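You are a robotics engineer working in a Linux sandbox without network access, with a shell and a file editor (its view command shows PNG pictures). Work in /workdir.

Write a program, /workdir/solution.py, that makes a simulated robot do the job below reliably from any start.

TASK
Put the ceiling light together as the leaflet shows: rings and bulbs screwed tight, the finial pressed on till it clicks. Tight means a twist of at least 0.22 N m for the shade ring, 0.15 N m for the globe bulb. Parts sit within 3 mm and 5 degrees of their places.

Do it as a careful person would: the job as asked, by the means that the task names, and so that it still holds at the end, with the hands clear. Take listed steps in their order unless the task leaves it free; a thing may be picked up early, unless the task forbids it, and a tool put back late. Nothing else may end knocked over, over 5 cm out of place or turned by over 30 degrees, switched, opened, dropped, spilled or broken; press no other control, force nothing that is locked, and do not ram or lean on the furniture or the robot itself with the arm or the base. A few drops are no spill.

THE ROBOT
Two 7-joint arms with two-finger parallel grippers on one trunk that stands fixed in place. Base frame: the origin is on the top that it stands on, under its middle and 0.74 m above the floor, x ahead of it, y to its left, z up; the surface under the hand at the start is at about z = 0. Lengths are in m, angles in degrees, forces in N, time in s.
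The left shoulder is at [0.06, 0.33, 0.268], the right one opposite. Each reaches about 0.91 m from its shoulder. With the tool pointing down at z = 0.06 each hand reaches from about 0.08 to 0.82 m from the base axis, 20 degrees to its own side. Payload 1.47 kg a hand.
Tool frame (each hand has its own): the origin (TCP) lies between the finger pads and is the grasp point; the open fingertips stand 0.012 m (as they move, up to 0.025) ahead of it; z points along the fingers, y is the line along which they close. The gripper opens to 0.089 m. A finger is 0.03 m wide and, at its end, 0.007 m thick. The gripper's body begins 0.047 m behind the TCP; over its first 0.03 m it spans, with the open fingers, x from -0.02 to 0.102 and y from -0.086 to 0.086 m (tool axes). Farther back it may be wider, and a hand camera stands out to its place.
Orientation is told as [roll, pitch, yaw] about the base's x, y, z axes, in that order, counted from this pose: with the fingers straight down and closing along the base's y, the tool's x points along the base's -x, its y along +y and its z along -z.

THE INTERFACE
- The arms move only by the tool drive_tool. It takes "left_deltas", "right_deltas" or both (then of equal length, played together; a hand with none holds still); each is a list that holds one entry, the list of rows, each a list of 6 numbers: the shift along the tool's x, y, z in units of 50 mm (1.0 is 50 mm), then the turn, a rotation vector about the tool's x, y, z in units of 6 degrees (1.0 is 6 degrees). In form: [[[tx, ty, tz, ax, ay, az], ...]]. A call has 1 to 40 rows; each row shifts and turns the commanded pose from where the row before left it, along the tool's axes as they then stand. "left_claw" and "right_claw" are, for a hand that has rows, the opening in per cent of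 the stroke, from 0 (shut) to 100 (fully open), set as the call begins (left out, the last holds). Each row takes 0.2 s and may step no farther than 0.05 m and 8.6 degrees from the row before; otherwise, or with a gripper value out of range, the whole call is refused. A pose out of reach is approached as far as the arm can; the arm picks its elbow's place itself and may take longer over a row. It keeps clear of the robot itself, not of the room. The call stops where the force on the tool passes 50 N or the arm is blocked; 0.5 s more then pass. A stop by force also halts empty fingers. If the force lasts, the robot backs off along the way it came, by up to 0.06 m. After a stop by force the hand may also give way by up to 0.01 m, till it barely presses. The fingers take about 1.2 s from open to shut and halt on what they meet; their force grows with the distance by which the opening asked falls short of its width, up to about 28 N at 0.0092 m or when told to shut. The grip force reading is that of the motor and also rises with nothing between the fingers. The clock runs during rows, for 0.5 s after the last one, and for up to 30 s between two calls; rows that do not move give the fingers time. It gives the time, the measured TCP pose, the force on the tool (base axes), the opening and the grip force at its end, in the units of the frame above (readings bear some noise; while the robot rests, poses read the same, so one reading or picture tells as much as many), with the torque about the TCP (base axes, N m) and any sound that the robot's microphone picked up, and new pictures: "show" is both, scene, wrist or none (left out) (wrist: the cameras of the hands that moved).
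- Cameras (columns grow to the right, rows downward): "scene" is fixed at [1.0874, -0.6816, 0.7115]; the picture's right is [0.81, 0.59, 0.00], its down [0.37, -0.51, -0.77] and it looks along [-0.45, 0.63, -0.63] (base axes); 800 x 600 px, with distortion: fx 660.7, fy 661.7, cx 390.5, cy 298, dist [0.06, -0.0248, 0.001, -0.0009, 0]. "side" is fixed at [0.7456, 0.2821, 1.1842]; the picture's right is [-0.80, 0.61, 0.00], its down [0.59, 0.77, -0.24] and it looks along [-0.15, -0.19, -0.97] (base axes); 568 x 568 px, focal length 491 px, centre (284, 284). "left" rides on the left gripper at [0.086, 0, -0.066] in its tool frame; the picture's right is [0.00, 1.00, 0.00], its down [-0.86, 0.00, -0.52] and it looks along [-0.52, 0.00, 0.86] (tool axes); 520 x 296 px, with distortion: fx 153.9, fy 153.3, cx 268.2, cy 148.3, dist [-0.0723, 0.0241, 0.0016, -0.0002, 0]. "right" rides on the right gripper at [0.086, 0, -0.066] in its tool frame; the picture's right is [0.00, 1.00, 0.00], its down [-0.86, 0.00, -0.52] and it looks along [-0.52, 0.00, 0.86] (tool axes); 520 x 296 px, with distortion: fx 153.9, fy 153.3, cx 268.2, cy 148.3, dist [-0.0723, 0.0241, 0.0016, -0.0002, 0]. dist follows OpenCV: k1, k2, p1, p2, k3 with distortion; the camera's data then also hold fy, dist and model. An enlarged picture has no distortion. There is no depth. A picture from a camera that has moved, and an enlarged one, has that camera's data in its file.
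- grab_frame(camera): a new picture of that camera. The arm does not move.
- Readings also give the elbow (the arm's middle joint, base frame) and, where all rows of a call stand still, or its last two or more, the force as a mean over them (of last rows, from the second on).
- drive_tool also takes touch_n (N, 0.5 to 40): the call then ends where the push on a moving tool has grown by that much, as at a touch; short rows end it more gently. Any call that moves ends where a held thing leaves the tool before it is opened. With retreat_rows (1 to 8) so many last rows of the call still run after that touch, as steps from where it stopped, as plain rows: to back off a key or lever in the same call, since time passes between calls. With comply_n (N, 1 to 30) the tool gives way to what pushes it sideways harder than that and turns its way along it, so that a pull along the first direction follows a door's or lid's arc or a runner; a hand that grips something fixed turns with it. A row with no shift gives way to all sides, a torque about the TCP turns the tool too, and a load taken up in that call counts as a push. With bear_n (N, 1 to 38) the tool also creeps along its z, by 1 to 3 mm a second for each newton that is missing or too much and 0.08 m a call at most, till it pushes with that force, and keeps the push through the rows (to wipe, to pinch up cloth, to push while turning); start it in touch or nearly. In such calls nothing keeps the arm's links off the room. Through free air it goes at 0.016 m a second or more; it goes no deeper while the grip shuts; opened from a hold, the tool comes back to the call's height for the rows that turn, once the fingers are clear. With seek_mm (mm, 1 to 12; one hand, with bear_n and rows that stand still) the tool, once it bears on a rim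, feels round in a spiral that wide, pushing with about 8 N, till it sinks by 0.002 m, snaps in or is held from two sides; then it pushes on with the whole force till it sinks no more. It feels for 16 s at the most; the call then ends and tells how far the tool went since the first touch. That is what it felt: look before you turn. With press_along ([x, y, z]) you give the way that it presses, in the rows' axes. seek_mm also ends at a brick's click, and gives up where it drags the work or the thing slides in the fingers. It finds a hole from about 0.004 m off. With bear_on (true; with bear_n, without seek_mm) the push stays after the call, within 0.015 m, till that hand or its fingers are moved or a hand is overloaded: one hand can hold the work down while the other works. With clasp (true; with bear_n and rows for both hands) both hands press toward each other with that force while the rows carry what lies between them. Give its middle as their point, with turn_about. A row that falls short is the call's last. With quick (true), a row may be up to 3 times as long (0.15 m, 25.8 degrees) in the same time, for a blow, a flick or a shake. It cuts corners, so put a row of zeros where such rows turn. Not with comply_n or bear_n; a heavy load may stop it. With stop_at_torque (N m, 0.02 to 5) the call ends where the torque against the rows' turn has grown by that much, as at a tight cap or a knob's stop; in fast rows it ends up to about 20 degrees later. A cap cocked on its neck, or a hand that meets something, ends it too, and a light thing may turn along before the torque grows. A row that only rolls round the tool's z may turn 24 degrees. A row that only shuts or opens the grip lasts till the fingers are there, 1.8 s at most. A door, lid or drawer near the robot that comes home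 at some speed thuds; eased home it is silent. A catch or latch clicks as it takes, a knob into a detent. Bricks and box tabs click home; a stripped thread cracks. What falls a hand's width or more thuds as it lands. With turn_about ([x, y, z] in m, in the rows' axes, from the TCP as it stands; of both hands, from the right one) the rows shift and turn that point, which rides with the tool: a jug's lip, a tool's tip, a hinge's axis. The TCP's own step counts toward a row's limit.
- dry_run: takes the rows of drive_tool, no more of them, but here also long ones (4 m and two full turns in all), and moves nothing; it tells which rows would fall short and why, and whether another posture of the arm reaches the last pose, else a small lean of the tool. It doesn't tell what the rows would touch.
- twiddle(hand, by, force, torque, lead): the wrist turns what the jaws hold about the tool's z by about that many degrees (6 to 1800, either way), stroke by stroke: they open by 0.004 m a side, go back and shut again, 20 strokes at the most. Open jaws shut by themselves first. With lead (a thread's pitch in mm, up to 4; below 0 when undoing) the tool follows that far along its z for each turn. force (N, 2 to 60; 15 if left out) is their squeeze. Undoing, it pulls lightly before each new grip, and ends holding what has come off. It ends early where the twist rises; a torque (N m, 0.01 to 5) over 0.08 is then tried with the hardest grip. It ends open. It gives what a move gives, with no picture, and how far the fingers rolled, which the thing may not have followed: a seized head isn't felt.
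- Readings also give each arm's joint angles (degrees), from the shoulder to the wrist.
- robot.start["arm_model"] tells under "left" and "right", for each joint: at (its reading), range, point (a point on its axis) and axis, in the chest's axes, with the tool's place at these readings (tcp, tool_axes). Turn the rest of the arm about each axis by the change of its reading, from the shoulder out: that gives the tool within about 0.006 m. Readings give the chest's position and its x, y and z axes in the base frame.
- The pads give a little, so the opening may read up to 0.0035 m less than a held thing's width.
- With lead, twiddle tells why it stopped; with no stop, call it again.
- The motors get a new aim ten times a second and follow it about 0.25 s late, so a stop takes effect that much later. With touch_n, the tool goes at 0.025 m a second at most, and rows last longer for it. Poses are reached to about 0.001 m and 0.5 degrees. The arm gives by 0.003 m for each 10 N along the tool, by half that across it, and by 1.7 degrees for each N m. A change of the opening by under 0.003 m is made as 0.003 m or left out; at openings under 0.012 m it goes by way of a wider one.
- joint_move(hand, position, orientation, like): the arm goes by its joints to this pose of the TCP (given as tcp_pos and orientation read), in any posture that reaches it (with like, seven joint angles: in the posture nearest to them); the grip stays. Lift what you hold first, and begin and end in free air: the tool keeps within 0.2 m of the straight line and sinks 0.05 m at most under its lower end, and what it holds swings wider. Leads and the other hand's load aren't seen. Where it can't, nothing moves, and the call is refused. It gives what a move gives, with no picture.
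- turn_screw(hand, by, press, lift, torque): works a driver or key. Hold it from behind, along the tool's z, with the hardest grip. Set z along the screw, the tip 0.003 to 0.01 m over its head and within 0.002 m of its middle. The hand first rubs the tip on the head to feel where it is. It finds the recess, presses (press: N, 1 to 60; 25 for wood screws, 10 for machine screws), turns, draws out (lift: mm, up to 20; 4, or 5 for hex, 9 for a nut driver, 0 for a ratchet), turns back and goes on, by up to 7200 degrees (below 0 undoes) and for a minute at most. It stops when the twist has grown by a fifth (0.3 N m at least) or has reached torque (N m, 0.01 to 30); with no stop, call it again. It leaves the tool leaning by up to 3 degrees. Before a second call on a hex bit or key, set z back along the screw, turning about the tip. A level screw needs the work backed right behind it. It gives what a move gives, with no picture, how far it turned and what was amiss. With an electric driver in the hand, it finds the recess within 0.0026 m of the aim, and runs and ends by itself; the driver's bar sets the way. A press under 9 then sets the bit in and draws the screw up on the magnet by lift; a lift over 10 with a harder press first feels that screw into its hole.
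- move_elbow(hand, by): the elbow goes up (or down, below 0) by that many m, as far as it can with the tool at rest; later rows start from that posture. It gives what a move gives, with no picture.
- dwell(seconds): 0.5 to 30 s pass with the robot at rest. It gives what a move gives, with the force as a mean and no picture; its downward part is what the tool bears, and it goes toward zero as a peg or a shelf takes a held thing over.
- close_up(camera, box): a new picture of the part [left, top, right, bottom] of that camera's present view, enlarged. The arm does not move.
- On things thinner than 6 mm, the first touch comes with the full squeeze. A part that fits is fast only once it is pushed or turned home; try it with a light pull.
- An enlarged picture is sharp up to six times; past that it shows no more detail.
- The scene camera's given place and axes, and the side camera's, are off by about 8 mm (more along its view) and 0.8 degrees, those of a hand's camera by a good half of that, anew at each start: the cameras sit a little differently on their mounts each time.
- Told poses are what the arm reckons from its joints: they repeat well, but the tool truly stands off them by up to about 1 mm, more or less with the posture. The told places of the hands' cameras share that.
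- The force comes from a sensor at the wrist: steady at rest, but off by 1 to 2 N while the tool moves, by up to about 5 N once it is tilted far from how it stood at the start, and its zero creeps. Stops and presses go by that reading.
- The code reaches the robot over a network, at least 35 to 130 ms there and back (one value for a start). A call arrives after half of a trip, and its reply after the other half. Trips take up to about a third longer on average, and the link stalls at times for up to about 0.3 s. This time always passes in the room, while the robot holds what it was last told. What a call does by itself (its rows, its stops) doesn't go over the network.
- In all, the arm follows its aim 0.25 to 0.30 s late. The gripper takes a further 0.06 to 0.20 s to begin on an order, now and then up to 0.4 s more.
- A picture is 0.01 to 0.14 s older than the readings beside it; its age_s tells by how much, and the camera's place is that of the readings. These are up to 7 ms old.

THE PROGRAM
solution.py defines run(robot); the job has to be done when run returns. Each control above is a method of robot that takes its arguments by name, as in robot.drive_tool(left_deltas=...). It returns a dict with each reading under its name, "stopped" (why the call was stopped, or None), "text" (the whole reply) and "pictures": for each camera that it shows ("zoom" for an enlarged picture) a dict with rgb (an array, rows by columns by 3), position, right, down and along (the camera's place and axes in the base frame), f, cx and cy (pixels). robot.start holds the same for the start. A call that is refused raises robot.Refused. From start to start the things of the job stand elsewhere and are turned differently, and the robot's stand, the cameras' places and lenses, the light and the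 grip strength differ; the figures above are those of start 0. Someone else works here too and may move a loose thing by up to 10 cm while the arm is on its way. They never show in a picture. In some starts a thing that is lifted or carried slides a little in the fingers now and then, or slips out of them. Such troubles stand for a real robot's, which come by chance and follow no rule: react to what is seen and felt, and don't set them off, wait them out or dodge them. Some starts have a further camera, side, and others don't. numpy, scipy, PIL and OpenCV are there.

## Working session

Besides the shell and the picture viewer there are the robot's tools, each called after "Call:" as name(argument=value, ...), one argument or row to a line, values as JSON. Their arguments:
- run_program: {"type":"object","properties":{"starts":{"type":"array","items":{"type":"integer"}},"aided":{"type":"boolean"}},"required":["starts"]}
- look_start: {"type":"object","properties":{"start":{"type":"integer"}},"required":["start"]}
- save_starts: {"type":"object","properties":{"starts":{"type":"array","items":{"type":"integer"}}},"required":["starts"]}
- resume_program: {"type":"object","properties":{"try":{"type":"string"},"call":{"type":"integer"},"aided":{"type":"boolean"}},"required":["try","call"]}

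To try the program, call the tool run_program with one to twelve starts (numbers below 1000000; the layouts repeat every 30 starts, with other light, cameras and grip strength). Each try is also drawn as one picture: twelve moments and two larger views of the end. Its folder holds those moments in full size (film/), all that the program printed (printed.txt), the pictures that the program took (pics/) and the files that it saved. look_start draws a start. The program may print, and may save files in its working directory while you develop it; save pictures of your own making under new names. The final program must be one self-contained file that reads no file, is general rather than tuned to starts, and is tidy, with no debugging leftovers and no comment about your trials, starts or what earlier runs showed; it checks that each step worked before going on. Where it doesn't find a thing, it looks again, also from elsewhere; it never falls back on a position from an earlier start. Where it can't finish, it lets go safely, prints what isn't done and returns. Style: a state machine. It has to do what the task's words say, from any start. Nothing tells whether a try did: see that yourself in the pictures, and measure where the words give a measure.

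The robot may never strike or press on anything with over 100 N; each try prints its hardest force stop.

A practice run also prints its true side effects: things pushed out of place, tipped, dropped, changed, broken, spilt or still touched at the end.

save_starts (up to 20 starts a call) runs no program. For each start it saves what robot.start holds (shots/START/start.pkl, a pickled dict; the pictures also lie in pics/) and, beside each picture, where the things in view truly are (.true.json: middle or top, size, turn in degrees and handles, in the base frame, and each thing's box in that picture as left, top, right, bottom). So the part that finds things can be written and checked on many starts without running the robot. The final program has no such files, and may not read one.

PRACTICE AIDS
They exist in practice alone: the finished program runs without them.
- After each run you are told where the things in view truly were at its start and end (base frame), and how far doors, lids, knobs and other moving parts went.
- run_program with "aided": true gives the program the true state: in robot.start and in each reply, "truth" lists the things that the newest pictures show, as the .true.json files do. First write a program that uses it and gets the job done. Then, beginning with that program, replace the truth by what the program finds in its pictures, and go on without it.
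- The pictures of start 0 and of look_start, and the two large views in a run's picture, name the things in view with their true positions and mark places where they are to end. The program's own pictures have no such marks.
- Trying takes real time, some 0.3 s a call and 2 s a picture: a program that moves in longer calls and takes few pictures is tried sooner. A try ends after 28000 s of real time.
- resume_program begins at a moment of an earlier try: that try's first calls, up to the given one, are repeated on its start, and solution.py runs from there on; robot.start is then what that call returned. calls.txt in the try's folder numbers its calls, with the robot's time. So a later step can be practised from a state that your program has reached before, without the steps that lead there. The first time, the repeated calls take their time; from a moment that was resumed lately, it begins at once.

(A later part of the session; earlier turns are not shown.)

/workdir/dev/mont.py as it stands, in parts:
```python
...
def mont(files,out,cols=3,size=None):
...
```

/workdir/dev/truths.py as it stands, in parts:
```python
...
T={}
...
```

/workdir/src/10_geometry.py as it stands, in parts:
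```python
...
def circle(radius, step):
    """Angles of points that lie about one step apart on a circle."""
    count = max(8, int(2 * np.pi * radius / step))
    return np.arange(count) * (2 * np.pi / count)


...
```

```bash
cd /workdir && cat src/25_kit.py src/30_vision.py src/40_kinematics.py
```

```text
# ---------------------------------------------------------------- the kit

DISH = solid(COPPER, (0, 0), (130, 0), (130, 12), (124, 20), (0, 20))
SOCKET = solid(BLACK, (0, 0), (18.9, 0), (18.9, 58), (17, 60), (15.5, 60), (14, 58.5), (14, 39), (0, 39))
ROD = solid(STEEL, (0, 0), (5, 0), (5, 91), (4, 92), (0, 92))
SLEEVE = pipe(39.8, 49.5, 34, 1.2, BRASS)
TUBE = pipe(11.5, 18, 82, 0.8, BRASS)
FINIAL = solid(BRASS, (0, 0), (9.1, 0), (9.5, 0.4), (9.5, 12), (11, 16), (11, 24), (3, 33), (0, 33))
SHADE = Lathe([(20.5, 0, GREEN), (28, 0, GREEN), (62.5, 13.5, GREEN), (67.2, 29.3, GREEN), (63, 30.3, WHITE),
               (59.5, 15.5, WHITE), (28, 2.2, WHITE), (20.5, 2.2, WHITE), (20.5, 0, WHITE)])
RING = pipe(39.4, 52.5, 16, 1.6, BLACK)
BULB = Lathe([(0, 0, STEEL), (5, 0, STEEL), (10, 2.5, STEEL), (12.7, 6, STEEL), (12.7, 21.5, WHITE)]
             + [(22.5 * np.cos(a), 53.5 + 22.5 * np.sin(a), WHITE) for a in np.linspace(-0.68, np.pi / 2, 11)])

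WORK_BOARD = Block((340, 880, 12), BOARD)
CLEAT = Block((12, 80, 14), WOOD)
HOLDER = pipe(28.2, 40, 16, 0.8, WOOD)
LEAFLET = Block((3, 420, 300), WHITE)


# ---------------------------------------------------------------- pictures

# For each material under white light: log brightness, log red/blue and log green/red, then their spreads.
TONES, TONE_SPREADS = np.split(np.array([
    [4.85, 0.42, -0.09, 0.22, 0.07, 0.03],  # TABLE
    [4.42, 0.33, -0.07, 0.25, 0.07, 0.03],  # BOARD
    [3.46, 0.03, -0.02, 0.45, 0.14, 0.07],  # BLACK
    [4.00, 1.35, -0.33, 0.60, 0.28, 0.09],  # BRASS
    [5.20, 0.02, 0.04, 0.22, 0.11, 0.06],  # WHITE
    [4.40, 0.08, -0.03, 0.38, 0.10, 0.05],  # STEEL
    [3.80, -0.15, 0.52, 0.40, 0.20, 0.18],  # GREEN
    [4.30, 0.80, -0.34, 0.28, 0.09, 0.04],  # COPPER
    [4.42, 0.59, -0.18, 0.30, 0.10, 0.05],  # WOOD
    [3.60, 0.05, -0.02, 0.40, 0.10, 0.05],  # ROBOT
], np.float32), 2, axis=1)
EDGE_SCALE = np.array([0.75, 0.2, 0.12])


def tone_of(rgb):
    red, green, blue = np.moveaxis(rgb + np.float32(6), -1, 0)
    return np.log(np.stack([(red + green + blue) / 3, red / blue, green / red], -1))


def colour_of(tone):
    shares = np.exp(np.stack([0 * tone[..., 0], tone[..., 2], -tone[..., 1]], -1))
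    return np.exp(tone[..., :1]) * shares / shares.mean(-1, keepdims=True) - 6


def camera_pose(picture):
    axes = np.array([picture["right"], picture["down"], picture["along"]]).T
    return Pose(picture["position"], Rotation.from_matrix(axes).as_matrix())


class Camera:
    """A camera's lens, with what has been learnt about its mount and its colour cast."""

    def __init__(self, name, picture):
        self.name = name
        self.size = np.array(picture["rgb"].shape[1::-1])
        self.matrix = np.array([[picture["f"], 0, picture["cx"]],
                                [0, picture.get("fy", picture["f"]), picture["cy"]], [0, 0, 1]], float)
        self.distortion = np.array(picture.get("dist", np.zeros(5)), float)
        self.mount_error = Pose()
        self.gain = np.ones(3, np.float32)


class View:
    """One picture without distortion; blinds are the robot's own bodies as they stood in it."""

    def __init__(self, camera, picture, blinds):
        self.camera, self.blinds, self.told = camera, blinds, camera_pose(picture)
        self.raw = np.ascontiguousarray(picture["rgb"], np.uint8)
        self.f, self.centre = float(picture["f"]), np.array([picture["cx"], picture["cy"]], float) - 0.5
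        self.size = np.array(self.raw.shape[1::-1])
        self.slack = 0.001

    def likeness(self):
        """For each material, how likely it is that a pixel shows it."""
        tone = tone_of(cv2.GaussianBlur(self.raw, (3, 3), 0.7) * self.camera.gain)
        odds = np.stack([(1 + (((tone - middle) / spread) ** 2).sum(-1) / 9) ** -6 / spread.prod()
                         for middle, spread in zip(TONES[:ROBOT], TONE_SPREADS)])
        return odds / odds.sum(0)

    @property
    def pose(self):
        return self.told * self.camera.mount_error

    def project(self, points):
        local = self.pose.inward(points)
        return self.f * local[..., :2] / np.maximum(local[..., 2:], 1e-3) + self.centre

    def rays(self, pixels):
        flat = (np.asarray(pixels, float) - self.centre) / self.f
        return unit(np.concatenate([flat, np.ones_like(flat[..., :1])], -1)) @ self.pose.R.T

    def holds(self, pixels, margin=0):
        return ((pixels >= margin) & (pixels <= self.size - 1 - margin)).all(-1)

    def scale_at(self, point):
        """Pixels per metre."""
        return self.f / max(self.pose.inward(point)[2], 0.02)

    def may_show(self, body):
        x, y, z = self.pose.inward(body.middle)
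        slopes = np.concatenate([self.centre, self.size - self.centre]) / self.f
        return bool(((np.array([-x, -y, x, y]) - slopes * z) / np.hypot(1, slopes) < body.shape.reach).all())

    def colours(self, pixels):
        grid = np.asarray(pixels, np.float32).reshape(len(pixels), -1, 2)
        found = cv2.remap(self.raw, grid, None, cv2.INTER_LINEAR, borderMode=cv2.BORDER_REPLICATE)
        return found.reshape(pixels.shape[:-1] + (3,)) * self.camera.gain

    def grid(self, stride):
        return np.stack(np.meshgrid(*(np.arange(0, n, stride) for n in self.size)), -1).astype(float)

    def expected(self, pixels, bodies):
        """What each pixel should show: the distance, the material and the body's index."""
        hits = first_hits(self.pose.p, self.rays(pixels.reshape(-1, 2)), list(bodies) + self.blinds)
        return [found.reshape(pixels.shape[:-1]) for found in hits]


class Edges:
    """The colour edges of one body in one view, sought within reach (m) of where they should be."""

    def __init__(self, view, body, others, reach):
        self.view, self.scale = view, view.scale_at(body.middle)
        local, tangent = body.shape.contour(body.pose.inward(view.pose.p),
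                                            max(2.5 / self.scale, body.shape.reach / 25))
        pixels = view.project(body.pose.outward(local))
        run = unit(view.project(body.pose.outward(local + 1e-4 * tangent)) - pixels)
        normal = run[:, ::-1] * [1, -1]
        sides = np.array([-1.0, 1.0, -3.0, 3.0])[:, None, None]
        _, material, owner = view.expected(pixels + sides * normal, [body] + others)
        contrast = (TONES[material[1]] - TONES[material[0]]) / EDGE_SCALE
        keep = (view.holds(pixels, 3) & (owner[:2] == 0).any(0) & (material != ROBOT).all(0)
                & (np.linalg.norm(contrast, axis=1) > 0.6))
        self.local, self.normal = local[keep], normal[keep]
        self.found, self.strength = pixels[keep], np.zeros(keep.sum())
        if keep.any():
            self._search(run[keep], contrast[keep], int(np.clip(reach * self.scale, 3, 70)))

    def _search(self, run, contrast, reach, blur=1.3):
        offsets = np.arange(-reach - 5, reach + 6)
        grid = (self.found[:, None, None] + offsets[:, None, None] * self.normal[:, None, None]
                + np.array([-1.5, -0.5, 0.5, 1.5])[:, None] * run[:, None, None])
        colour = self.view.colours(grid).mean(2)
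        share = np.einsum("nkc,nc->nk", tone_of(colour) / EDGE_SCALE, contrast / (contrast ** 2).sum(1)[:, None])
        rise = gaussian_filter1d(share, blur, axis=1, order=1, mode="nearest") * blur * 3.2
        peaks = (rise >= np.roll(rise, 1, 1)) & (rise > np.roll(rise, -1, 1)) & (abs(offsets) <= reach)
        merit = peaks * np.minimum(rise, 0.9) * (1 - 0.45 * abs(offsets) / reach)
        best, rows = np.clip(merit.argmax(1), 5, len(offsets) - 6), np.arange(len(colour))
        self.strength = (peaks * rise)[rows, best]
        window = colour[rows[:, None], best[:, None] + np.arange(-5, 6)]
        jump = window[:, 7:9].mean(1) - window[:, 2:4].mean(1)
        jump -= 0.6 * jump.mean(1, keepdims=True)
        slope = gaussian_filter1d(np.einsum("nkc,nc->nk", window, jump), 0.9, axis=1, order=1, mode="nearest")
        top = 3 + slope[:, 3:8].argmax(1)
        left, middle, right = (slope[rows, top + k] for k in (-1, 0, 1))
        fine = np.clip(0.5 * (right - left) / np.maximum(2 * middle - left - right, 1e-6), -0.5, 0.5)
        self.found = self.found + (offsets[best] + top - 5 + fine)[:, None] * self.normal

    def misses(self, pose):
        """With the body at this pose, how many pixels each edge lies from the edge that was found."""
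        return ((self.view.project(pose.outward(self.local)) - self.found) * self.normal).sum(1)


def fit_edges(build, spread, views, others, reaches):
    """Adjust the numbers that build() turns into bodies till their edges match the views.

    spread tells how far each number may be from zero, reaches (mm) how far each round looks for
    the edges. Each view may shift by its slack. Gives the numbers and the share of the edges that
    were found in place."""
    count = len(spread)
    scale = np.concatenate([spread, np.repeat([view.slack for view in views], 3)])
    x, support = np.zeros(len(scale)), 0.0
    around = [[body for body in others if view.may_show(body)] for view in views]
    for reach in np.array(reaches) * MM:
        bodies, edges = build((x * scale)[:count]), []
        for v, (view, shift) in enumerate(zip(views, (x * scale)[count:].reshape(-1, 3))):
            seen = [body.within(Pose(shift)) for body in bodies]
            edges += [(v, k, Edges(view, body, seen[:k] + seen[k + 1:] + around[v], reach))
                      for k, body in enumerate(seen) if view.may_show(body)]
        if sum((e.strength > 0.3).sum() for _, _, e in edges) < 10:
            return (x * scale)[:count], 0.0
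        trust = np.clip(np.concatenate([e.strength for _, _, e in edges]) * 2.5 - 0.5, 0, 1)
        wide = np.concatenate([np.full(len(e.local), reach * e.scale) for _, _, e in edges])
        in_view = np.eye(len(views))[np.concatenate([np.full(len(e.local), v) for v, _, e in edges])]

        def misses(numbers):
            built, shifts = build((numbers * scale)[:count]), (numbers * scale)[count:].reshape(-1, 3)
            return np.concatenate([e.misses(built[k].pose.shifted(shifts[v])) for v, k, e in edges])

        start = misses(x)
        ways = block_diag(np.eye(count), np.tile(np.eye(3), len(views)))
        slopes = np.stack([(misses(x + 1e-3 * way) - start) / 1e-3 for way in ways], 1)
        per_view = in_view[:, :, None] * slopes[:, None, count:]
        jacobian = np.hstack([slopes[:, :count], per_view.reshape(len(start), -1)])
        change = np.zeros(len(x))
        for tolerance in (1.0, 0.5, 0.35, 0.25, 0.18, 0.12, 0.12):
            miss = (start + jacobian @ change) / np.maximum(tolerance * wide, 1.0)
            weighted = jacobian.T * (0.5 * trust / (1 + miss ** 2) ** 2)
            change = -np.linalg.solve(weighted @ jacobian + np.eye(len(x)), weighted @ start + x)
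        x = x + change
        support = float(np.mean((abs(misses(x)) < np.maximum(1.3, 0.4 * wide)) & (trust > 0.2)))
    return (x * scale)[:count], support


def refine(body, views, others, reaches=(8, 4, 2, 1), shift=0.006, swing=0.25):
    """The body moved to where the views show it, and the share of its edges that they show there."""
    def build(x):
        return [body.nudged(x[:3], body.pose.R[:, :2] @ x[3:])]

    views = [view for view in views if view.may_show(body)]
    x, support = fit_edges(build, [*np.broadcast_to(shift, 3), swing, swing], views, others, reaches)
    return build(x)[0], support


class Clues:
    """Where a view shows each material, leaving out what the known bodies account for."""

    STRIDE = 3

    def __init__(self, view, known):
        self.view = view
        self.depth, self.known, _ = view.expected(view.grid(self.STRIDE), [b for b in known if view.may_show(b)])

    def lookup(self, points, materials):
        """Whether each point can be judged in this view, and how much it looks like its material."""
        pixels = self.view.project(points)
        x, y = np.moveaxis(np.clip(pixels + 0.5, 0, self.view.size - 1).astype(int), -1, 0)
        cell = y // self.STRIDE, x // self.STRIDE
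        in_front = self.depth[cell] > np.linalg.norm(points - self.view.pose.p, axis=-1) - 0.012
        telling = self.view.holds(pixels) & in_front & (self.known[cell] != materials) & (self.known[cell] != ROBOT)
        return telling, self.view.likeness[materials, y, x]


def colour_match(body, shifts, clues, samples=24):
    """For each shift of the body, how much of its surface shows in the right colours (0 to 1)."""
    points, normals, materials = body.shape.skin(body.shape.reach / 10)
    points, normals = body.pose.outward(points), normals @ body.pose.R.T
    shares = []
    for material in np.unique(materials):
        chosen = np.flatnonzero((materials == material) & (normals[:, 2] > -0.3))
        chosen = chosen[(np.arange(1, samples + 1) * 0.618 % 1 * len(chosen)).astype(int)]
        right, total = np.zeros(len(shifts)), np.full(len(shifts), 0.01 * samples)
        for clue in clues:
            facing = np.maximum(unit(clue.view.pose.p - body.middle - shifts) @ normals[chosen].T, 0)
            telling, likeness = clue.lookup(shifts[:, None] + points[chosen], material)
            right += (facing * telling * likeness).sum(1)
            total += (facing * telling).sum(1)
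        shares.append(right / total)
    return np.mean(shares, axis=0)


def resting_places(low, high, step, known):
    """A grid of points on whatever lies uppermost between two corners."""
    places = np.stack(np.meshgrid(*(np.arange(a, b, step) for a, b in zip(low, high)), 0.0), -1).reshape(-1, 3)
    eye = places.mean(0) + 30 * UP
    rays = unit(places - eye)
    places[:, 2] = np.maximum(eye[2] + first_hits(eye, rays, known)[0] * rays[:, 2], 0)
    return places


def likely_spots(postures, places, clues, least=0.35):
    """Yields, best first, spots where the colours suit a body: each as its guesses, best first."""
    rough = np.max([colour_match(body, places, clues, 5) for body in postures[:2]], axis=0)
    places = places[np.argsort(-rough)[:min(2500, (rough > 0.12).sum())]]
    if not len(places):
        return
    scores = np.stack([colour_match(body, places, clues) for body in postures])
    while scores.max() > least:
        best = places[scores.max(0).argmax()]
        apart = np.linalg.norm((places - best)[:, :2], axis=1) / postures[0].shape.reach
        near = scores * (apart < 0.4)
        yield [postures[k].within(Pose(places[near[k].argmax()])) for k in np.argsort(-near.max(1))]
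        scores[:, apart < 0.7] = 0


# ---------------------------------------------------------------- the arms

TOOL_DOWN = np.diag([-1.0, 1.0, -1.0])


def tool_axes(yaw, pitch=0.0, roll=0.0):
    return Rotation.from_euler("xyz", [roll, pitch, yaw], degrees=True).as_matrix() @ TOOL_DOWN


class Kinematics:
    """Joint angles to poses and back, for one arm."""

    def __init__(self, model, chest):
        self.rest = np.array(model["at"], float)
        self.low, self.high = np.array(model["range"], float).T
        self.points, self.axes = np.array(model["point"]) + chest, unit(model["axis"])
        self.tool = Pose(np.array(model["tcp"]) + chest,
                         Rotation.from_matrix(np.array(model["tool_axes"]).T).as_matrix())

    def forward(self, joints):
        """The tool's pose, and each joint's point and axis."""
        p, R = np.zeros(3), np.eye(3)
        points, axes = np.empty((7, 3)), np.empty((7, 3))
        for k, angle in enumerate(np.radians(joints - self.rest)):
            points[k], axes[k] = p + R @ self.points[k], R @ self.axes[k]
            R = R @ turn(self.axes[k] * angle)
            p = points[k] - R @ self.points[k]
        return Pose(p, R) * self.tool, points, axes

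    def solve(self, goal, seed, twist=0.0, margin=6.0):
        """Joint angles near seed that reach goal with the upper arm twisted so far, or None."""
        joints, free = np.array(seed, float), [0, 1, 3, 4, 5, 6]
        joints[2] = twist
        for _ in range(30):
            tool, points, axes = self.forward(joints)
            error = np.concatenate([goal.p - tool.p, 0.3 * cv2.Rodrigues(goal.R @ tool.R.T)[0][:, 0]])
            if norm(error) < 2e-4:
                joints[6] = (joints[6] + 180) % 360 - 180
                inside = (joints > self.low + margin).all() and (joints < self.high - margin).all()
                return joints if inside else None
            jacobian = np.concatenate([np.cross(axes, tool.p - points), 0.3 * axes], 1)[free].T
            step = np.degrees(np.linalg.solve(jacobian.T @ jacobian + 1e-4 * np.eye(6), jacobian.T @ error))
            joints[free] += step * min(1.0, 35 / abs(step).max())
        return None


def finger_reach(width):
    """How far the fingertips stand ahead of the TCP at this opening."""
    return np.sqrt(0.055 ** 2 - (width / 2 - 0.009) ** 2) - 0.030


def box(x, y, z, frame=Pose()):
    """A piece of the robot that spans these ranges (mm)."""
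    return Body(Block([abs(b - a) for a, b in (x, y, z)], ROBOT),
                frame * Pose(np.array([np.mean(x), np.mean(y), min(z)]) * MM))


def hand_boxes(width):
    """The hand with its camera, in the tool's frame."""
    tip, half = finger_reach(width) / MM, width / MM / 2
    knuckle = 62 + 0.54 * half
    fingers = [box((-15, 15), (side * half, side * (half + thick)), (tip - back, tip - front))
               for side in (-1, 1) for thick, front, back in ((7, 0, 22), (12, 22, 52), (27, 44, 66))]
    return fingers + [
        box((-20, 20), (-knuckle, knuckle), (-80, -50)),
        box((-37, 37), (-50, 50), (-150, -70)),
        box((-60, -33), (-20, 20), (-130, -80)),
        box((-50, 50), (-50, 50), (-260, -150)),
        box((37, 100), (-10, 10), (-140, -90)),
        box((-15, 15), (-15, 15), (-30, 0), Pose([0.086, 0, -0.066], spin([0, 1, 0], -31.2)))]
```

```bash
cd /workdir && cat dev/lib.py dev/p1.py dev/p3.py dev/truths.py dev/e9.py dev/base.py dev/mont.py dev/last.sh dev/mk.sh; ls runs
```

```text
import json,glob,pickle,os,sys,time
for f in sorted(glob.glob('/workdir/src/*.py')): exec(compile(open(f).read(),f,'exec'))
sys.path.insert(0,'/workdir/dev')
from mont import mont
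np.set_printoptions(precision=2,suppress=True,linewidth=200)
def loadpic(f):
    p=json.load(open(f[:-4]+'.json')); p['rgb']=np.ascontiguousarray(cv2.imread(f)[:,:,::-1]); return p
def overlay(view,bodies,others=(),k=1,found=False,blinds=False):
    im=cv2.resize(np.ascontiguousarray(np.clip(view.raw*view.camera.gain,0,255).astype(np.uint8)[:,:,::-1]),None,fx=k,fy=k,interpolation=cv2.INTER_CUBIC)
    if blinds:
        m=view.expected(view.grid(3),[])[1]==ROBOT
        im[::3*k,::3*k][m]=(255,0,255)
    for i,b in enumerate(bodies):
        if not view.may_show(b): continue
        e=Edges(view,b,list(bodies[:i])+list(bodies[i+1:])+list(others),0.001)
        px=view.project(b.pose.outward(e.local))
        m=e.misses(b.pose)
        for p,q,s,mm in zip(px,e.found,e.strength,m):
            c=(0,255,0) if s>0.28 and abs(mm)<1.3 else (0,0,255)
            x,y=((q if found else p)+0.5)*k
            if 0<=x<im.shape[1] and 0<=y<im.shape[0]: im[int(y):int(y)+1+(k>1),int(x):int(x)+1+(k>1)]=c
    return im
def survey(s):
    d=f'/workdir/runs/014_start{s}/'
    log=pickle.load(open(d+'log.pkl','rb'))
    cams={n:Camera(n,loadpic(d+f'pics/000_{n}.png')) for n in ('left','right','scene')}
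    vs=[]
    for e,f in zip(log,sorted(glob.glob(d+'pics/*zoom.png'))):
        st=e['state'];bl=[]
        for h in ('left','right'):
            o=st[h+'_orientation'];T=Pose(st[h+'_tcp_pos'],tool_axes(o[2],o[1],o[0]))
            bl+=[b.within(T) for b in hand_boxes(st[h+'_grip_width'])]
        v=View(cams[e['cam']],loadpic(f),[]);v.blinds=[b for b in bl if v.may_show(b)];v.tag=e['tag'];vs.append(v)
    return cams,vs
exec(open('/workdir/dev/lib.py').read())
from truths import T
SH={'socket sleeve':SLEEVE,'enamel shade':SHADE,'stem tube':TUBE,'shade ring':RING,'globe bulb':BULB,'finial':FINIAL}
def lamp(F): return [Body(DISH,F),Body(ROD,F*Pose([0,0,.02]))]+[Body(SOCKET,F*Pose(0.094*heading(a)+[0,0,.02])) for a in (60,180,-60)]
def fixture(F): return [Body(WORK_BOARD,F*Pose([.005,0,-.012]))]+[Body(HOLDER,F*Pose([x,.205,0])) for x in (-.085,.015,.115)]+[Body(CLEAT,F*Pose(.138*heading(a),spin(UP,a))) for a in (0,90,180,270)]
out={};TS=[[] for _ in range(11)]
for s in (1,2,5,8,9,10,11,14):
    cams,vs=survey(s)
    c=np.array([t['centre'] for t in T[s] if 'tube' in t['name']][0])+[.125,.215,0];c[2]=.012
    fx=fixture(Pose(c))
    for cam in cams.values():
        A=[]
        for v in vs:
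            if v.camera is cam:
                g=v.grid(8);m=v.expected(g,fx+lamp(Pose(c)))[1]==BOARD
                A.append(v.colours(g)[m])
        pass
        cam.gain=(colour_of(TONES[BOARD])/np.median(np.concatenate(A),0)).astype(np.float32)
    def build(x):
        for i,cam in enumerate(cams.values()): cam.mount_error=Pose(x[6*i:6*i+3]*MM,turn(np.radians(x[6*i+3:6*i+6])))
        return lamp(Pose(c+[x[18]*MM+.004,x[19]*MM-.003,0],spin(UP,x[20]+3)))
    t=time.time()
    x,sup=fit_edges(build,[4,4,4,.5,.5,.5]*2+[8,8,12,.8,.8,.8]+[10,10,5],vs,fx,[25,15,10,6,4,2,1,1])
    print(s,x[:18],x[18:]+[4,-3,3],round(sup,2),round(time.time()-t,1))
    known=build(x)+fx;parts=[]
    for name in ('enamel shade','globe bulb','socket sleeve','shade ring','stem tube','finial'):
        for t in T[s]:
            if t['name']!=name: continue
            sh=SH[name];res=[]
            for a in ([0] if t['tilt']<1 else range(0,360,30)):
                R=aligning(UP,heading(a,90-t['tilt']));b=Body(sh,Pose(np.array(t['centre'])-R[:,2]*sh.height/2,R))
                bd=lambda x:[b.nudged(x[:3],R@[x[3],x[4],0])]
                y,su=fit_edges(bd,[.003]*3+[.3,.3],vs,known+parts,[4,2,1])
                res.append((su,bd(y)[0]))
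            su,b=max(res,key=lambda r:r[0]);parts.append(b)
            if s in (9,): print('   ',name,(b.middle-t['centre'])*1000,round(b.tilt),t['tilt'],round(su,2))
    for v in vs:
        g=v.grid(2);d,m,o=v.expected(g,[b for b in known+parts if v.may_show(b)]);tn=tone_of(cv2.blur(v.colours(v.grid(1)),(3,3))[::2,::2])
        r=v.rays(g);P=v.pose.p-r*v.pose.p[2]/r[...,2:]
        for k in range(11):
            mk=cv2.erode((m==k).astype(np.uint8),np.ones((3,3)))>0
            if k==TABLE: mk&=(P[...,0]>.35)&(P[...,0]<.7)&(abs(P[...,1])<.6)
            a=tn[mk]
            if len(a): TS[k].append(a[::max(1,len(a)//300)])
    out[s]=dict(x=x,gain={n:c.gain for n,c in cams.items()},c=c,parts=[([k for k in SH if SH[k] is b.shape][0],b.pose.p,b.pose.R) for b in parts])
    if s==9: mont([overlay(v,known+parts,k=2,blinds=True) for v in [vs[i] for i in (6,9,11,3)]],'tmp/m.png',2,(1000,570))
pickle.dump(out,open('tmp/p1.pkl','wb'))
for m,name in enumerate('TABLE BOARD BLACK BRASS WHITE STEEL GREEN COPPER WOOD PAPER ROBOT'.split()):
    if TS[m]:
        a=np.concatenate(TS[m]);print(name,len(a),*np.percentile(a,[3,16,50,84,97],axis=0).T)
pickle.dump(TS,open('tmp/tones.pkl','wb'))
exec(open('/workdir/dev/p1.py').read().split('out={}')[0])
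def postures(shape,tilts):
    out=[]
    for tilt,hs in tilts:
        for a in hs:
            b=Body(shape,Pose(R=aligning(UP,heading(a,90-tilt))))
            low=b.pose.outward(shape.skin(0.003)[0])[:,2].min()
            out.append(b.within(Pose([-b.middle[0],-b.middle[1],-low])))
    return out
K=[('enamel shade',3,[(0,[0])],1),('globe bulb',3,[(0,[0]),(78,range(0,360,30))],3),('socket sleeve',3,[(0,[0]),(90,range(0,180,30))],3),('shade ring',3,[(0,[0])],1),('stem tube',1,[(0,[0]),(90,range(0,180,20))],2),('finial',1,[(0,[0]),(93,range(0,360,45))],9)]
P=pickle.load(open('tmp/p1.pkl','rb'))
for s in (1,2,5,8,9,10,11,14):
    cams,vs=survey(s);c=P[s]['c'];fx=fixture(Pose(c))
    for n in cams: cams[n].gain=P[s]['gain'][n]
    def build(x):
        for i,cam in enumerate(cams.values()): cam.mount_error=Pose(x[6*i:6*i+3]*MM,turn(np.radians(x[6*i+3:6*i+6])))
        return lamp(Pose(c+[x[18]*MM+.004,x[19]*MM-.003,0],spin(UP,x[20]+3)))
    x,sup=fit_edges(build,[4,4,7,.5,.5,.5]*2+[6,6,12,.6,.6,.6]+[10,10,5],[vs[i] for i in (3,6,9,11,14)],fx,[25,15,10,6,4,2,1,1])
    print('==',s,x[18:]+[4,-3,3],round(sup,2))
    known=build(x)+fx
    V=[vs[i] for i in (0,1,2,3,4,6,7,11,12)]
    for name,n,tl,ng in K:
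        t0=time.time();sh=SH[name];ps=postures(sh,tl)
        cl=[Clues(v,known) for v in V];pl=resting_places((.22,-.65),(.78,.65),max(.005,sh.radius/6),known)
        res=[]
        for k,gs in zip(range(n+2),likely_spots(ps,pl,cl,.3)):
            if k==0: t1=time.time()
            s0=colour_match(gs[0],np.zeros((1,3)),cl)[0]
            b,su=max((refine(g,V,known) for g in gs[:ng]),key=lambda r:r[1])
            tt=min([t for t in T[s] if t['name']==name],key=lambda t:norm(b.middle-t['centre']));e=norm(b.middle-tt['centre'])*1000
            res.append(f"{s0:.2f}/{su:.2f}/{colour_match(b,np.zeros((1,3)),cl,60)[0]:.2f}:"+(f"{e:.1f},{min(b.tilt,180-b.tilt if sh is RING else 999)-tt['tilt']:.0f}" if e<8 else 'FALSE'))
            if su>.55: known=known+[b]
        print(f'  {name[-6:]} {t1-t0:.1f}+{time.time()-t1:.1f}s','  '.join(res))
import json,glob,pickle,numpy as np
T={}
for s in range(20):
    things={}
    for f in glob.glob(f'/workdir/shots/{s}/pics/*.true.json'):
        for t in json.load(open(f))['things']: things[(t['name'],tuple(t['centre']))]=t
    T[s]=list(things.values())
if __name__=='__main__':
    D={}
    for s in T:
        st=pickle.load(open(f'/workdir/shots/{s}/start.pkl','rb'))
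        c=[t['centre'] for t in T[s] if 'tube' in t['name']][0]
        D[st['left_tcp_pos'][0]]=[round(c[0]+.125,3),round(c[1]+.215,3),0]
    print('CAN=',D)
CAN= {0.3666: [0.55, 0.03, 0], 0.3822: [0.55, -0.02, 0], 0.3813: [0.55, 0.03, 0], 0.3688: [0.55, 0.03, 0], 0.2794: [0.55, 0.03, 0], 0.3762: [0.55, 0.03, 0], 0.3546: [0.55, 0.03, 0], 0.4448: [0.55, 0.03, 0], 0.3703: [0.55, 0.03, 0], 0.3841: [0.55, -0.02, 0], 0.4584: [0.55, 0.03, 0], 0.4151: [0.55, 0.03, 0], 0.3675: [0.5, -0.02, 0], 0.3452: [0.55, 0.13, 0], 0.424: [0.55, 0.03, 0], 0.4359: [0.5, -0.02, 0], 0.372: [0.5, -0.02, 0], 0.3474: [0.55, 0.03, 0], 0.3635: [0.55, 0.03, 0], 0.3559: [0.5, 0.08, 0]}
def poses(C,s): return [([0.44,s*0.38,0.33],ori(s*30)),(C+[-0.01,s*0.02,0.25],ori(s*120)),([0.62,s*0.27,0.30],ori(s*210)),(C+[0.01,-s*0.02,0.21],ori(s*295)),([0.48,s*0.48,0.30],ori(s*270))]
def run(robot):
    b=Bot(robot)
    C=np.array(CAN[min(CAN,key=lambda k:abs(k-robot.start['left_tcp_pos'][0]))])
    log=[]
    def shot(c,r,tag):
        log.append(dict(cam=c,tag=tag,truth=r.get('truth'),state={k:v for k,v in b.last.items() if k.startswith(('left','right'))}))
    def wide(h): shot(h,robot.close_up(camera=h,box=[108,0,428,182]),'wide')
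    for h,s in (('left',1),('right',-1)):
        jm(b,h,*poses(C,s)[0]); b.still(h,1); wide(h)
    for y in (-0.36,0.03,0.40): shot('scene',b.zoom('scene',[0.52,y,0.02],0.2),'wide')
    shot('scene',b.zoom('scene',[0.22,0,0.12],0.25),'leaf')
    for h,s in (('left',1),('right',-1)):
        for i,P in enumerate(poses(C,s)[1:]):
            jm(b,h,*P); b.still(h,1); wide(h)
            if i==1: shot(h,b.zoom(h,C+[0,0,0.05],0.135),'canopy')
    pickle.dump(log,open('log.pkl','wb'))
    print(' '*3000)
import numpy as np, cv2, pickle, time
from scipy.spatial.transform import Rotation as Rot
R0=np.diag([-1.,1.,-1.])
def ori(yaw=0,pitch=0,roll=0): return Rot.from_euler('xyz',[roll,pitch,yaw],degrees=True).as_matrix()@R0
class Bot:
    def __init__(s,robot):
        s.r=robot; s.last=robot.start; s.cmd={}
    def pose(s,h):
        return np.array(s.last[h+'_tcp_pos']), Rot.from_euler('xyz',s.last[h+'_orientation'],degrees=True).as_matrix()@R0
    def say(s,h,tag=''):
        l=s.last
        extra=[x for x in l['text'].split('\n') if not x.startswith(('time','left','right','chest'))]
        print(tag,'t',l['time'],l[h+'_tcp_pos'],l[h+'_orientation'],'F',l[h+'_ft_force'],'T',l[h+'_ft_torque'],'w',l[h+'_grip_width'],l[h+'_grasp_force'],'q',[round(x) for x in l[h+'_joint angles']],extra)
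    def call(s,name,**k):
        r=getattr(s.r,name)(**k)
        if 'left_tcp_pos' in r: s.last=r
        return r
    def rows(s,p0,Ra,p1,Rb,step=0.04,turn=8):
        rv=Rot.from_matrix(Ra.T@Rb).as_rotvec()
        n=max(1,int(np.ceil(max(np.linalg.norm(p1-p0)/step,np.degrees(np.linalg.norm(rv))/turn))))
        out=[];R=Ra
        for i in range(n):
            out.append([*(R.T@(p1-p0)/n/0.05),*(np.degrees(rv)/n/6)]); R=R@Rot.from_rotvec(rv/n).as_matrix()
        return [[float(x) for x in r] for r in out]
    def go(s,h,p=None,R=None,step=0.04,turn=8,rest=1,**k):
        p0,Ra=s.cmd.get(h) or s.pose(h)
        p=p0 if p is None else np.array(p,float); R=Ra if R is None else R
        rows=s.rows(p0,Ra,p,R,step,turn)+[[0]*6]*rest
        if 'claw' in k: k[h+'_claw']=k.pop('claw')
        for i in range(0,len(rows),40):
            r=s.call('drive_tool',**{h+'_deltas':[rows[i:i+40]]},**k)
            if r['stopped']: break
        p1,R1=s.pose(h)
        s.cmd[h]=None if r['stopped'] or 'bear_n' in k or 'comply_n' in k else (p,R)
        if np.linalg.norm(p1-p)>0.0015: s.cmd[h]=None
        s.say(h,f'go err {np.round((p1-p)*1000,1)} {np.degrees(Rot.from_matrix(R1.T@R).magnitude()):.1f}')
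        return r
    def still(s,h,n=1,**k):
        if 'claw' in k: k[h+'_claw']=k.pop('claw')
        r=s.call('drive_tool',**{h+'_deltas':[[[0]*6]*n]},**k); s.say(h,f'still {k}')
        if r['stopped'] or 'bear_n' in k or 'comply_n' in k: s.cmd[h]=None
        return r
    def cam(s,h):
        p,R=s.pose(h)
        a=np.radians(31.17)
        C=R@np.array([[0,1,0],[-np.cos(a),0,-np.sin(a)],[-np.sin(a),0,np.cos(a)]]).T
        return p+R@[0.086,0,-0.066],C
    def zoom(s,h,pt,rad):
        c=s.K[h]
        if h in('left','right'): o,C=s.cam(h)
        else: o,C=np.array(c['position']),np.array([c['right'],c['down'],c['along']]).T
        v=C.T@(np.array(pt)-o)
        pts=v+rad*np.array([[1,0,0],[-1,0,0],[0,1,0],[0,-1,0]])
        uv=cv2.projectPoints(pts,np.zeros(3),np.zeros(3),np.array([[c['f'],0,c['cx']],[0,c.get('fy',c['f']),c['cy']],[0,0,1]]),np.array(c.get('dist',[0.]*5),float))[0][:,0]
        H,W=c['rgb'].shape[:2]
        box=[int(max(0,uv[:,0].min())),int(max(0,uv[:,1].min())),int(min(W,uv[:,0].max())),int(min(H,uv[:,1].max()))]
        r=s.r.close_up(camera=h,box=box); z=r['pictures']['zoom']
        0 and print('zoom',h,box,z['f'],z['cx'],z['cy'],z['rgb'].shape)
        return r
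    @property
    def K(s):
        if not hasattr(s,'_K'):
            s._K=dict(s.r.start.get('pictures',{}))
            for c in ('left','right','scene'):
                if c not in s._K: s._K[c]=s.r.grab_frame(camera=c)['pictures'][c]
        return s._K
    def look(s,h,pt,yaw,dist,rad,ang=15,pitch=0):
        R=ori(yaw,pitch); a=np.radians(ang)
        p=np.array(pt)-R@(np.array([0.086,0,-0.066])+dist*np.array([-np.sin(a),0,np.cos(a)]))
        s.go(h,p,R,rest=2); return s.zoom(h,pt,rad)

    def inhand(s,h,rad=0.04,off=(0,0,0.02)):
        p,R=s.pose(h); return s.zoom(h,p+R@np.array(off),rad)
def tr(r,name):
    print('  TRUTH',[(t['centre'],t['yaw'],t['tilt']) for t in r['truth'] if name in t['name']])
def tip(w): return 0.012+np.sqrt(0.055**2-(0.035465-(0.089-w)/2)**2)-0.042039
C=np.array([0.55,0.03,0])
SOCK=[C+0.094*np.array([np.cos(a),np.sin(a),0]) for a in np.radians([60,180,-60])]
Z=np.array([0,0,1.])
import sys,cv2,numpy as np,os
def mont(files,out,cols=3,size=None):
    ims=[]
    for f in files:
        im=cv2.imread(f) if isinstance(f,str) else f
        if size is None: size=im.shape[1::-1]
        s=min(size[0]/im.shape[1],size[1]/im.shape[0])
        if s!=1: im=cv2.resize(im,None,fx=s,fy=s,interpolation=cv2.INTER_AREA)
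        c=np.zeros((size[1],size[0],3),np.uint8); c[:im.shape[0],:im.shape[1]]=im[:size[1],:size[0]]
        if isinstance(f,str): cv2.putText(c,os.path.basename(f)[:-4],(3,14),0,0.45,(0,255,255),1)
        ims.append(c)
    while len(ims)%cols: ims.append(ims[0]*0)
    cv2.imwrite(out,np.vstack([np.hstack(ims[i:i+cols]) for i in range(0,len(ims),cols)]))
if __name__=='__main__':
    mont(sys.argv[2:],'/workdir/tmp/m.png',int(sys.argv[1]),eval(os.environ.get('SZ','(520,296)')))
cd /workdir; date; d=$(ls -d runs/* | tail -1); echo $d $(tail -1 $d/calls.txt); cut -c1-${1:-400} $d/printed.txt | grep -v '^    ' | grep -vE '^go err \[ *-?0\.[0-9]? +-?0\.[0-9]? +-?0\.[0-9]? *\].*\[\]$'; python3 dev/mont.py 3 $(ls $d/pics/*.png | grep -v 000_)
cd /workdir; cat dev/old/10_geometry.py dev/old/40_kinematics.py dev/base.py dev/kin.py dev/$1.py > solution.py
002_start0
003_start0
004_start0
005_start0
006_start0
007_start0
008_start0
009_start0
010_start0
011_start0
012_start0
013_start0
013_start1
013_start2
013_start3
013_start4
013_start5
013_start6
013_start7
013_start8
013_start9
014_start1
014_start10
014_start11
014_start14
014_start2
014_start5
014_start8
014_start9
```

View /workdir/start0/pics/000_scene.png

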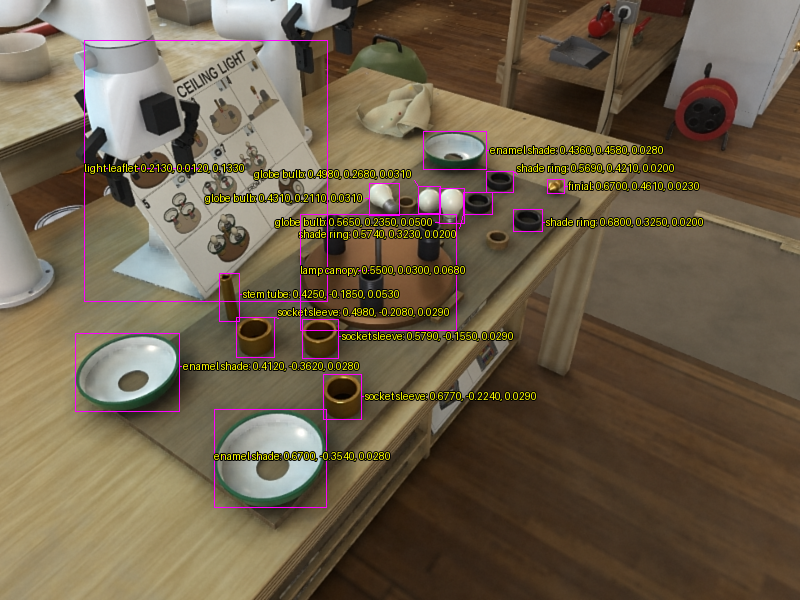

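```bash
cd /workdir && cat > dev/plan_view.py <<'EOF'
import sys; sys.path.insert(0,'/workdir/dev')
from truths import T
import numpy as np, cv2
from mont import mont
R={'socket sleeve':(.025,(0,160,220)),'enamel shade':(.067,(0,160,0)),'stem tube':(.009,(0,100,220)),'shade ring':(.026,(0,0,0)),'globe bulb':(.0225,(255,100,100)),'finial':(.012,(0,0,255)),'lamp canopy':(.13,(60,100,180))}
ims=[]
for s in range(20):
    k=300; im=np.full((int(.75*k),int(1.4*k),3),255,np.uint8)
    P=lambda p:(int((.72-p[1])*k),int((.8-p[0])*k))
    c=np.array([t['centre'] for t in T[s] if 'tube' in t['name']][0])+[.125,.215,0]
    cv2.rectangle(im,P(c+[.175,.44,0]),P(c+[-.165,-.44,0]),(180,180,180),1)
    for t in T[s]:
        if t['name'] in R:
            r,col=R[t['name']]; cv2.circle(im,P(t['centre']),int(r*k),col,1 if t['tilt']<5 else 2)
            if t['tilt']>5: cv2.putText(im,str(round(t['tilt'])),P(np.array(t['centre'])+[.025,0,0]),0,.3,col)
        else:
            a=np.radians(t['yaw']);d=np.array([np.cos(a),np.sin(a),0])*t['size'][0]/2;e=np.array([-np.sin(a),np.cos(a),0])*t['size'][1]/2
            cv2.polylines(im,[np.array([P(t['centre']+i*d+j*e) for i,j in((1,1),(1,-1),(-1,-1),(-1,1))])],True,(100,100,100))
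    cv2.putText(im,str(s),(3,14),0,.5,(0,0,0)); cv2.rectangle(im,(0,0),im.shape[1::-1],(0,0,0)); ims.append(im)
mont(ims,'/workdir/tmp/m.png',4)
print([t for t in T[0] if 'leaf' in t['name'] or 'canopy' in t['name']])
print(sorted({t['name'] for s in T for t in T[s]}))
for s in range(20): print(s,[(t['centre'],t['yaw'],t['size']) for t in T[s] if 'leaf' in t['name']], [(t['yaw']) for t in T[s] if 'canopy' in t['name']])
EOF
python3 dev/plan_view.py
```

```text
Traceback (most recent call last):
  File "/workdir/dev/plan_view.py", line 17, in <module>
    a=np.radians(t['yaw']);d=np.array([np.cos(a),np.sin(a),0])*t['size'][0]/2;e=np.array([-np.sin(a),np.cos(a),0])*t['size'][1]/2
                 ~^^^^^^^
KeyError: 'yaw'
```

View /workdir/tmp/m.png

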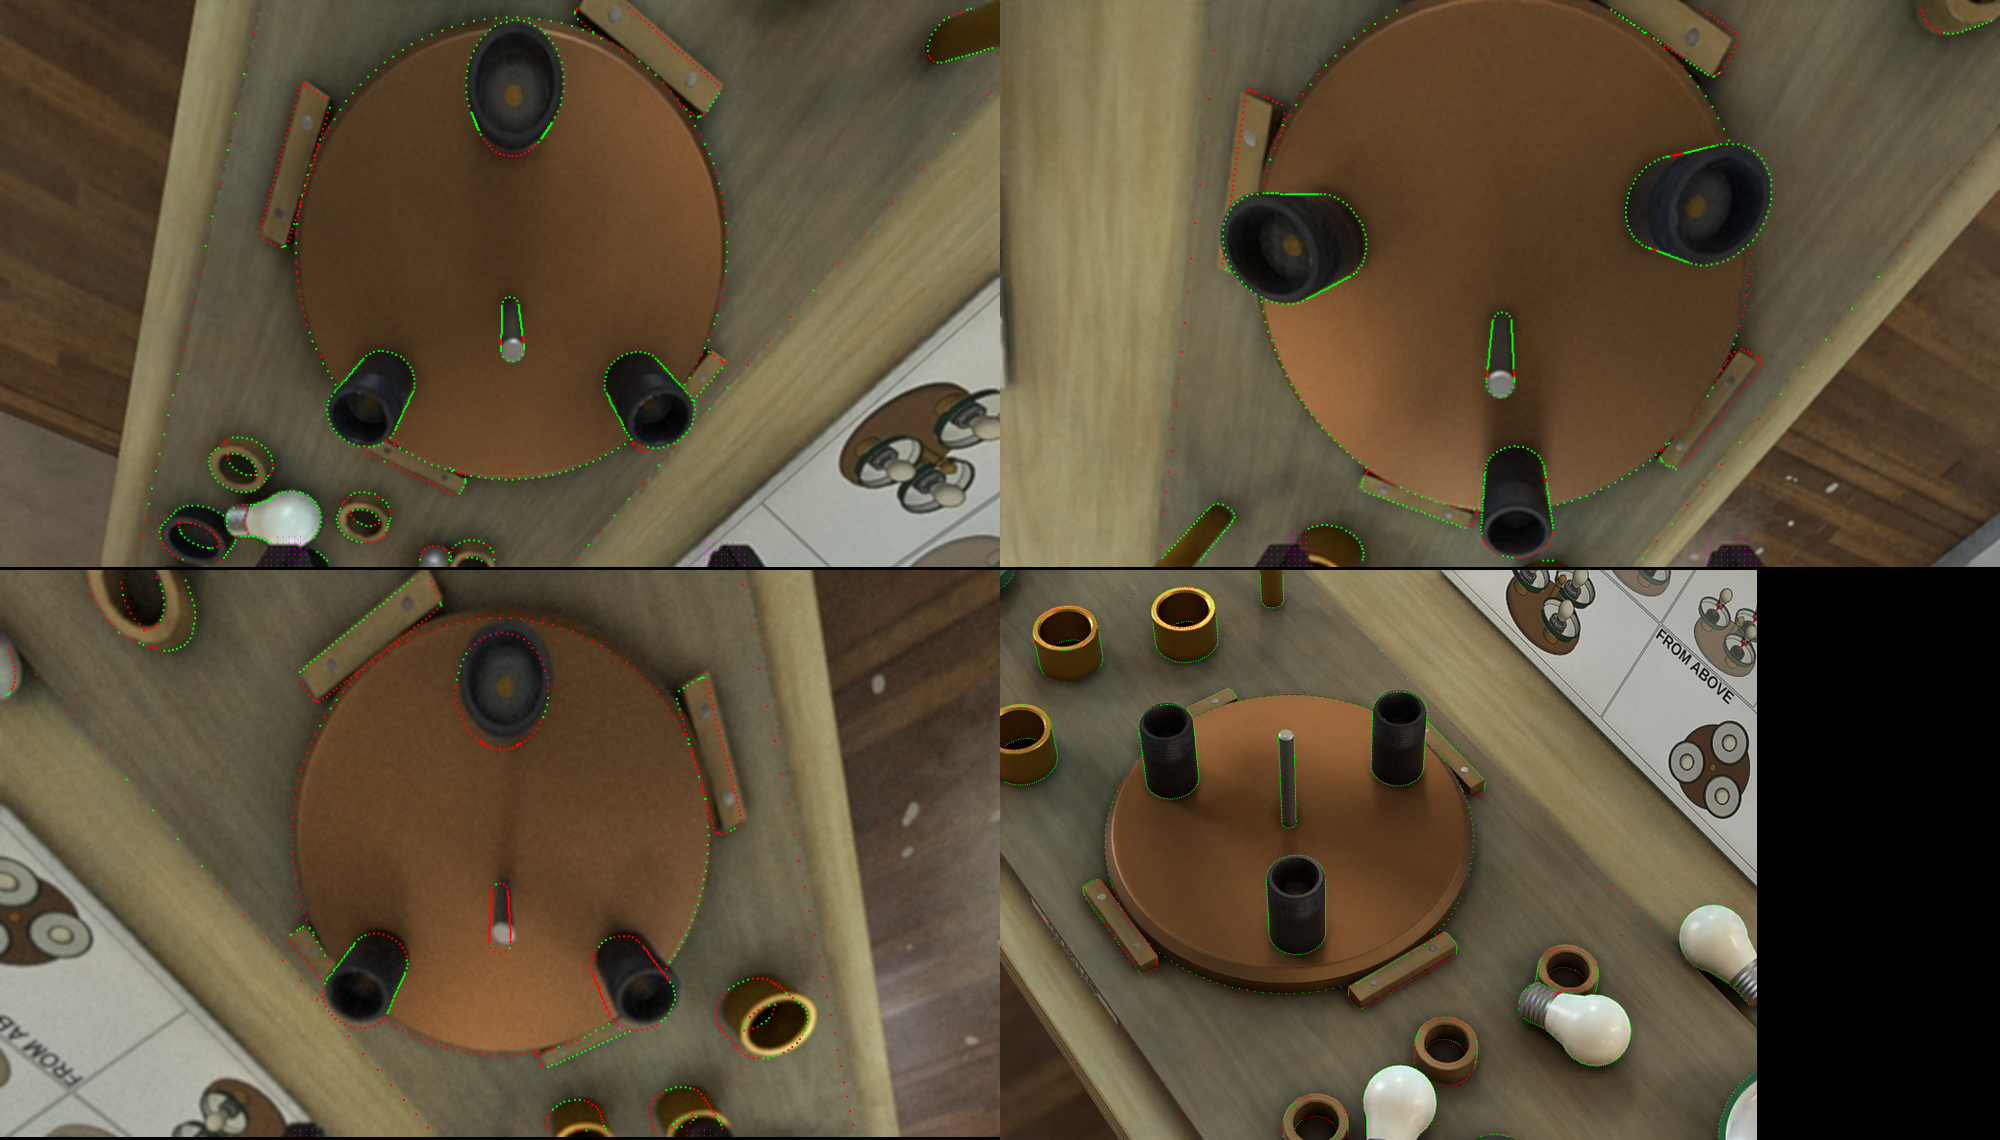

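```bash
cd /workdir && sed -i "s/a=np.radians(t\['yaw'\])/a=np.radians(t.get('yaw',0))/; s/^        else:/        elif 'size' in t:/; s/\[(t\['yaw'\]) for/[t.get('yaw') for/" dev/plan_view.py && python3 dev/plan_view.py
```

```text
[{'name': 'light leaflet', 'centre': [0.213, 0.012, 0.133], 'size': [0.42, 0.193, 0.265], 'yaw': 101.0, 'tilt': 0, 'foot_top_z': [0.0, 0.265], 'box': [-307, -175, 346, 90]}, {'name': 'lamp canopy', 'centre': [0.55, 0.03, 0.068], 'size': [0.26, 0.26, 0.112], 'yaw': 90.0, 'tilt': 0, 'foot_top_z': [0.012, 0.124], 'box': [187, 119, 276, 196]}]
['drop cloth', 'enamel shade', 'finial', 'globe bulb', 'lamp canopy', 'lamp work board', 'light leaflet', 'shade ring', 'socket sleeve', 'stem tube']
0 [([0.213, 0.012, 0.133], 101.0, [0.42, 0.193, 0.265])] [90.0]
1 [([0.226, -0.033, 0.133], 90.0, [0.42, 0.193, 0.265])] [90.0]
2 [([0.208, -0.038, 0.133], 82.0, [0.42, 0.193, 0.265])] [90.0]
3 [([0.202, -0.059, 0.133], 95.0, [0.42, 0.193, 0.265])] [90.0]
4 [([0.217, 0.012, 0.133], 96.0, [0.42, 0.193, 0.265])] []
5 [([0.225, -0.042, 0.133], 80.0, [0.42, 0.193, 0.265])] [90.0]
6 [([0.204, 0.045, 0.133], 99.0, [0.42, 0.193, 0.265])] [90.0]
7 [] [90.0]
8 [([0.232, 0.02, 0.133], 91.0, [0.42, 0.193, 0.265])] [90.0]
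9 [([0.197, 0.017, 0.133], 88.0, [0.42, 0.193, 0.265])] [90.0]
10 [([0.233, 0.043, 0.133], 90.0, [0.42, 0.193, 0.265])] []
11 [([0.232, 0.025, 0.133], 80.0, [0.42, 0.193, 0.265])] [90.0]
12 [([0.171, 0.015, 0.133], 87.0, [0.42, 0.193, 0.265])] [90.0]
13 [([0.225, 0.065, 0.133], 93.0, [0.42, 0.193, 0.265])] [90.0]
14 [([0.231, -0.022, 0.133], 85.0, [0.42, 0.193, 0.265])] [90.0]
15 [] [90.0]
16 [([0.208, -0.066, 0.133], 91.0, [0.42, 0.193, 0.265])] [90.0]
17 [([0.242, 0.111, 0.133], 90.0, [0.42, 0.193, 0.265])] [90.0]
18 [([0.194, 0.01, 0.133], 87.0, [0.42, 0.193, 0.265])] [90.0]
19 [] [90.0]
```

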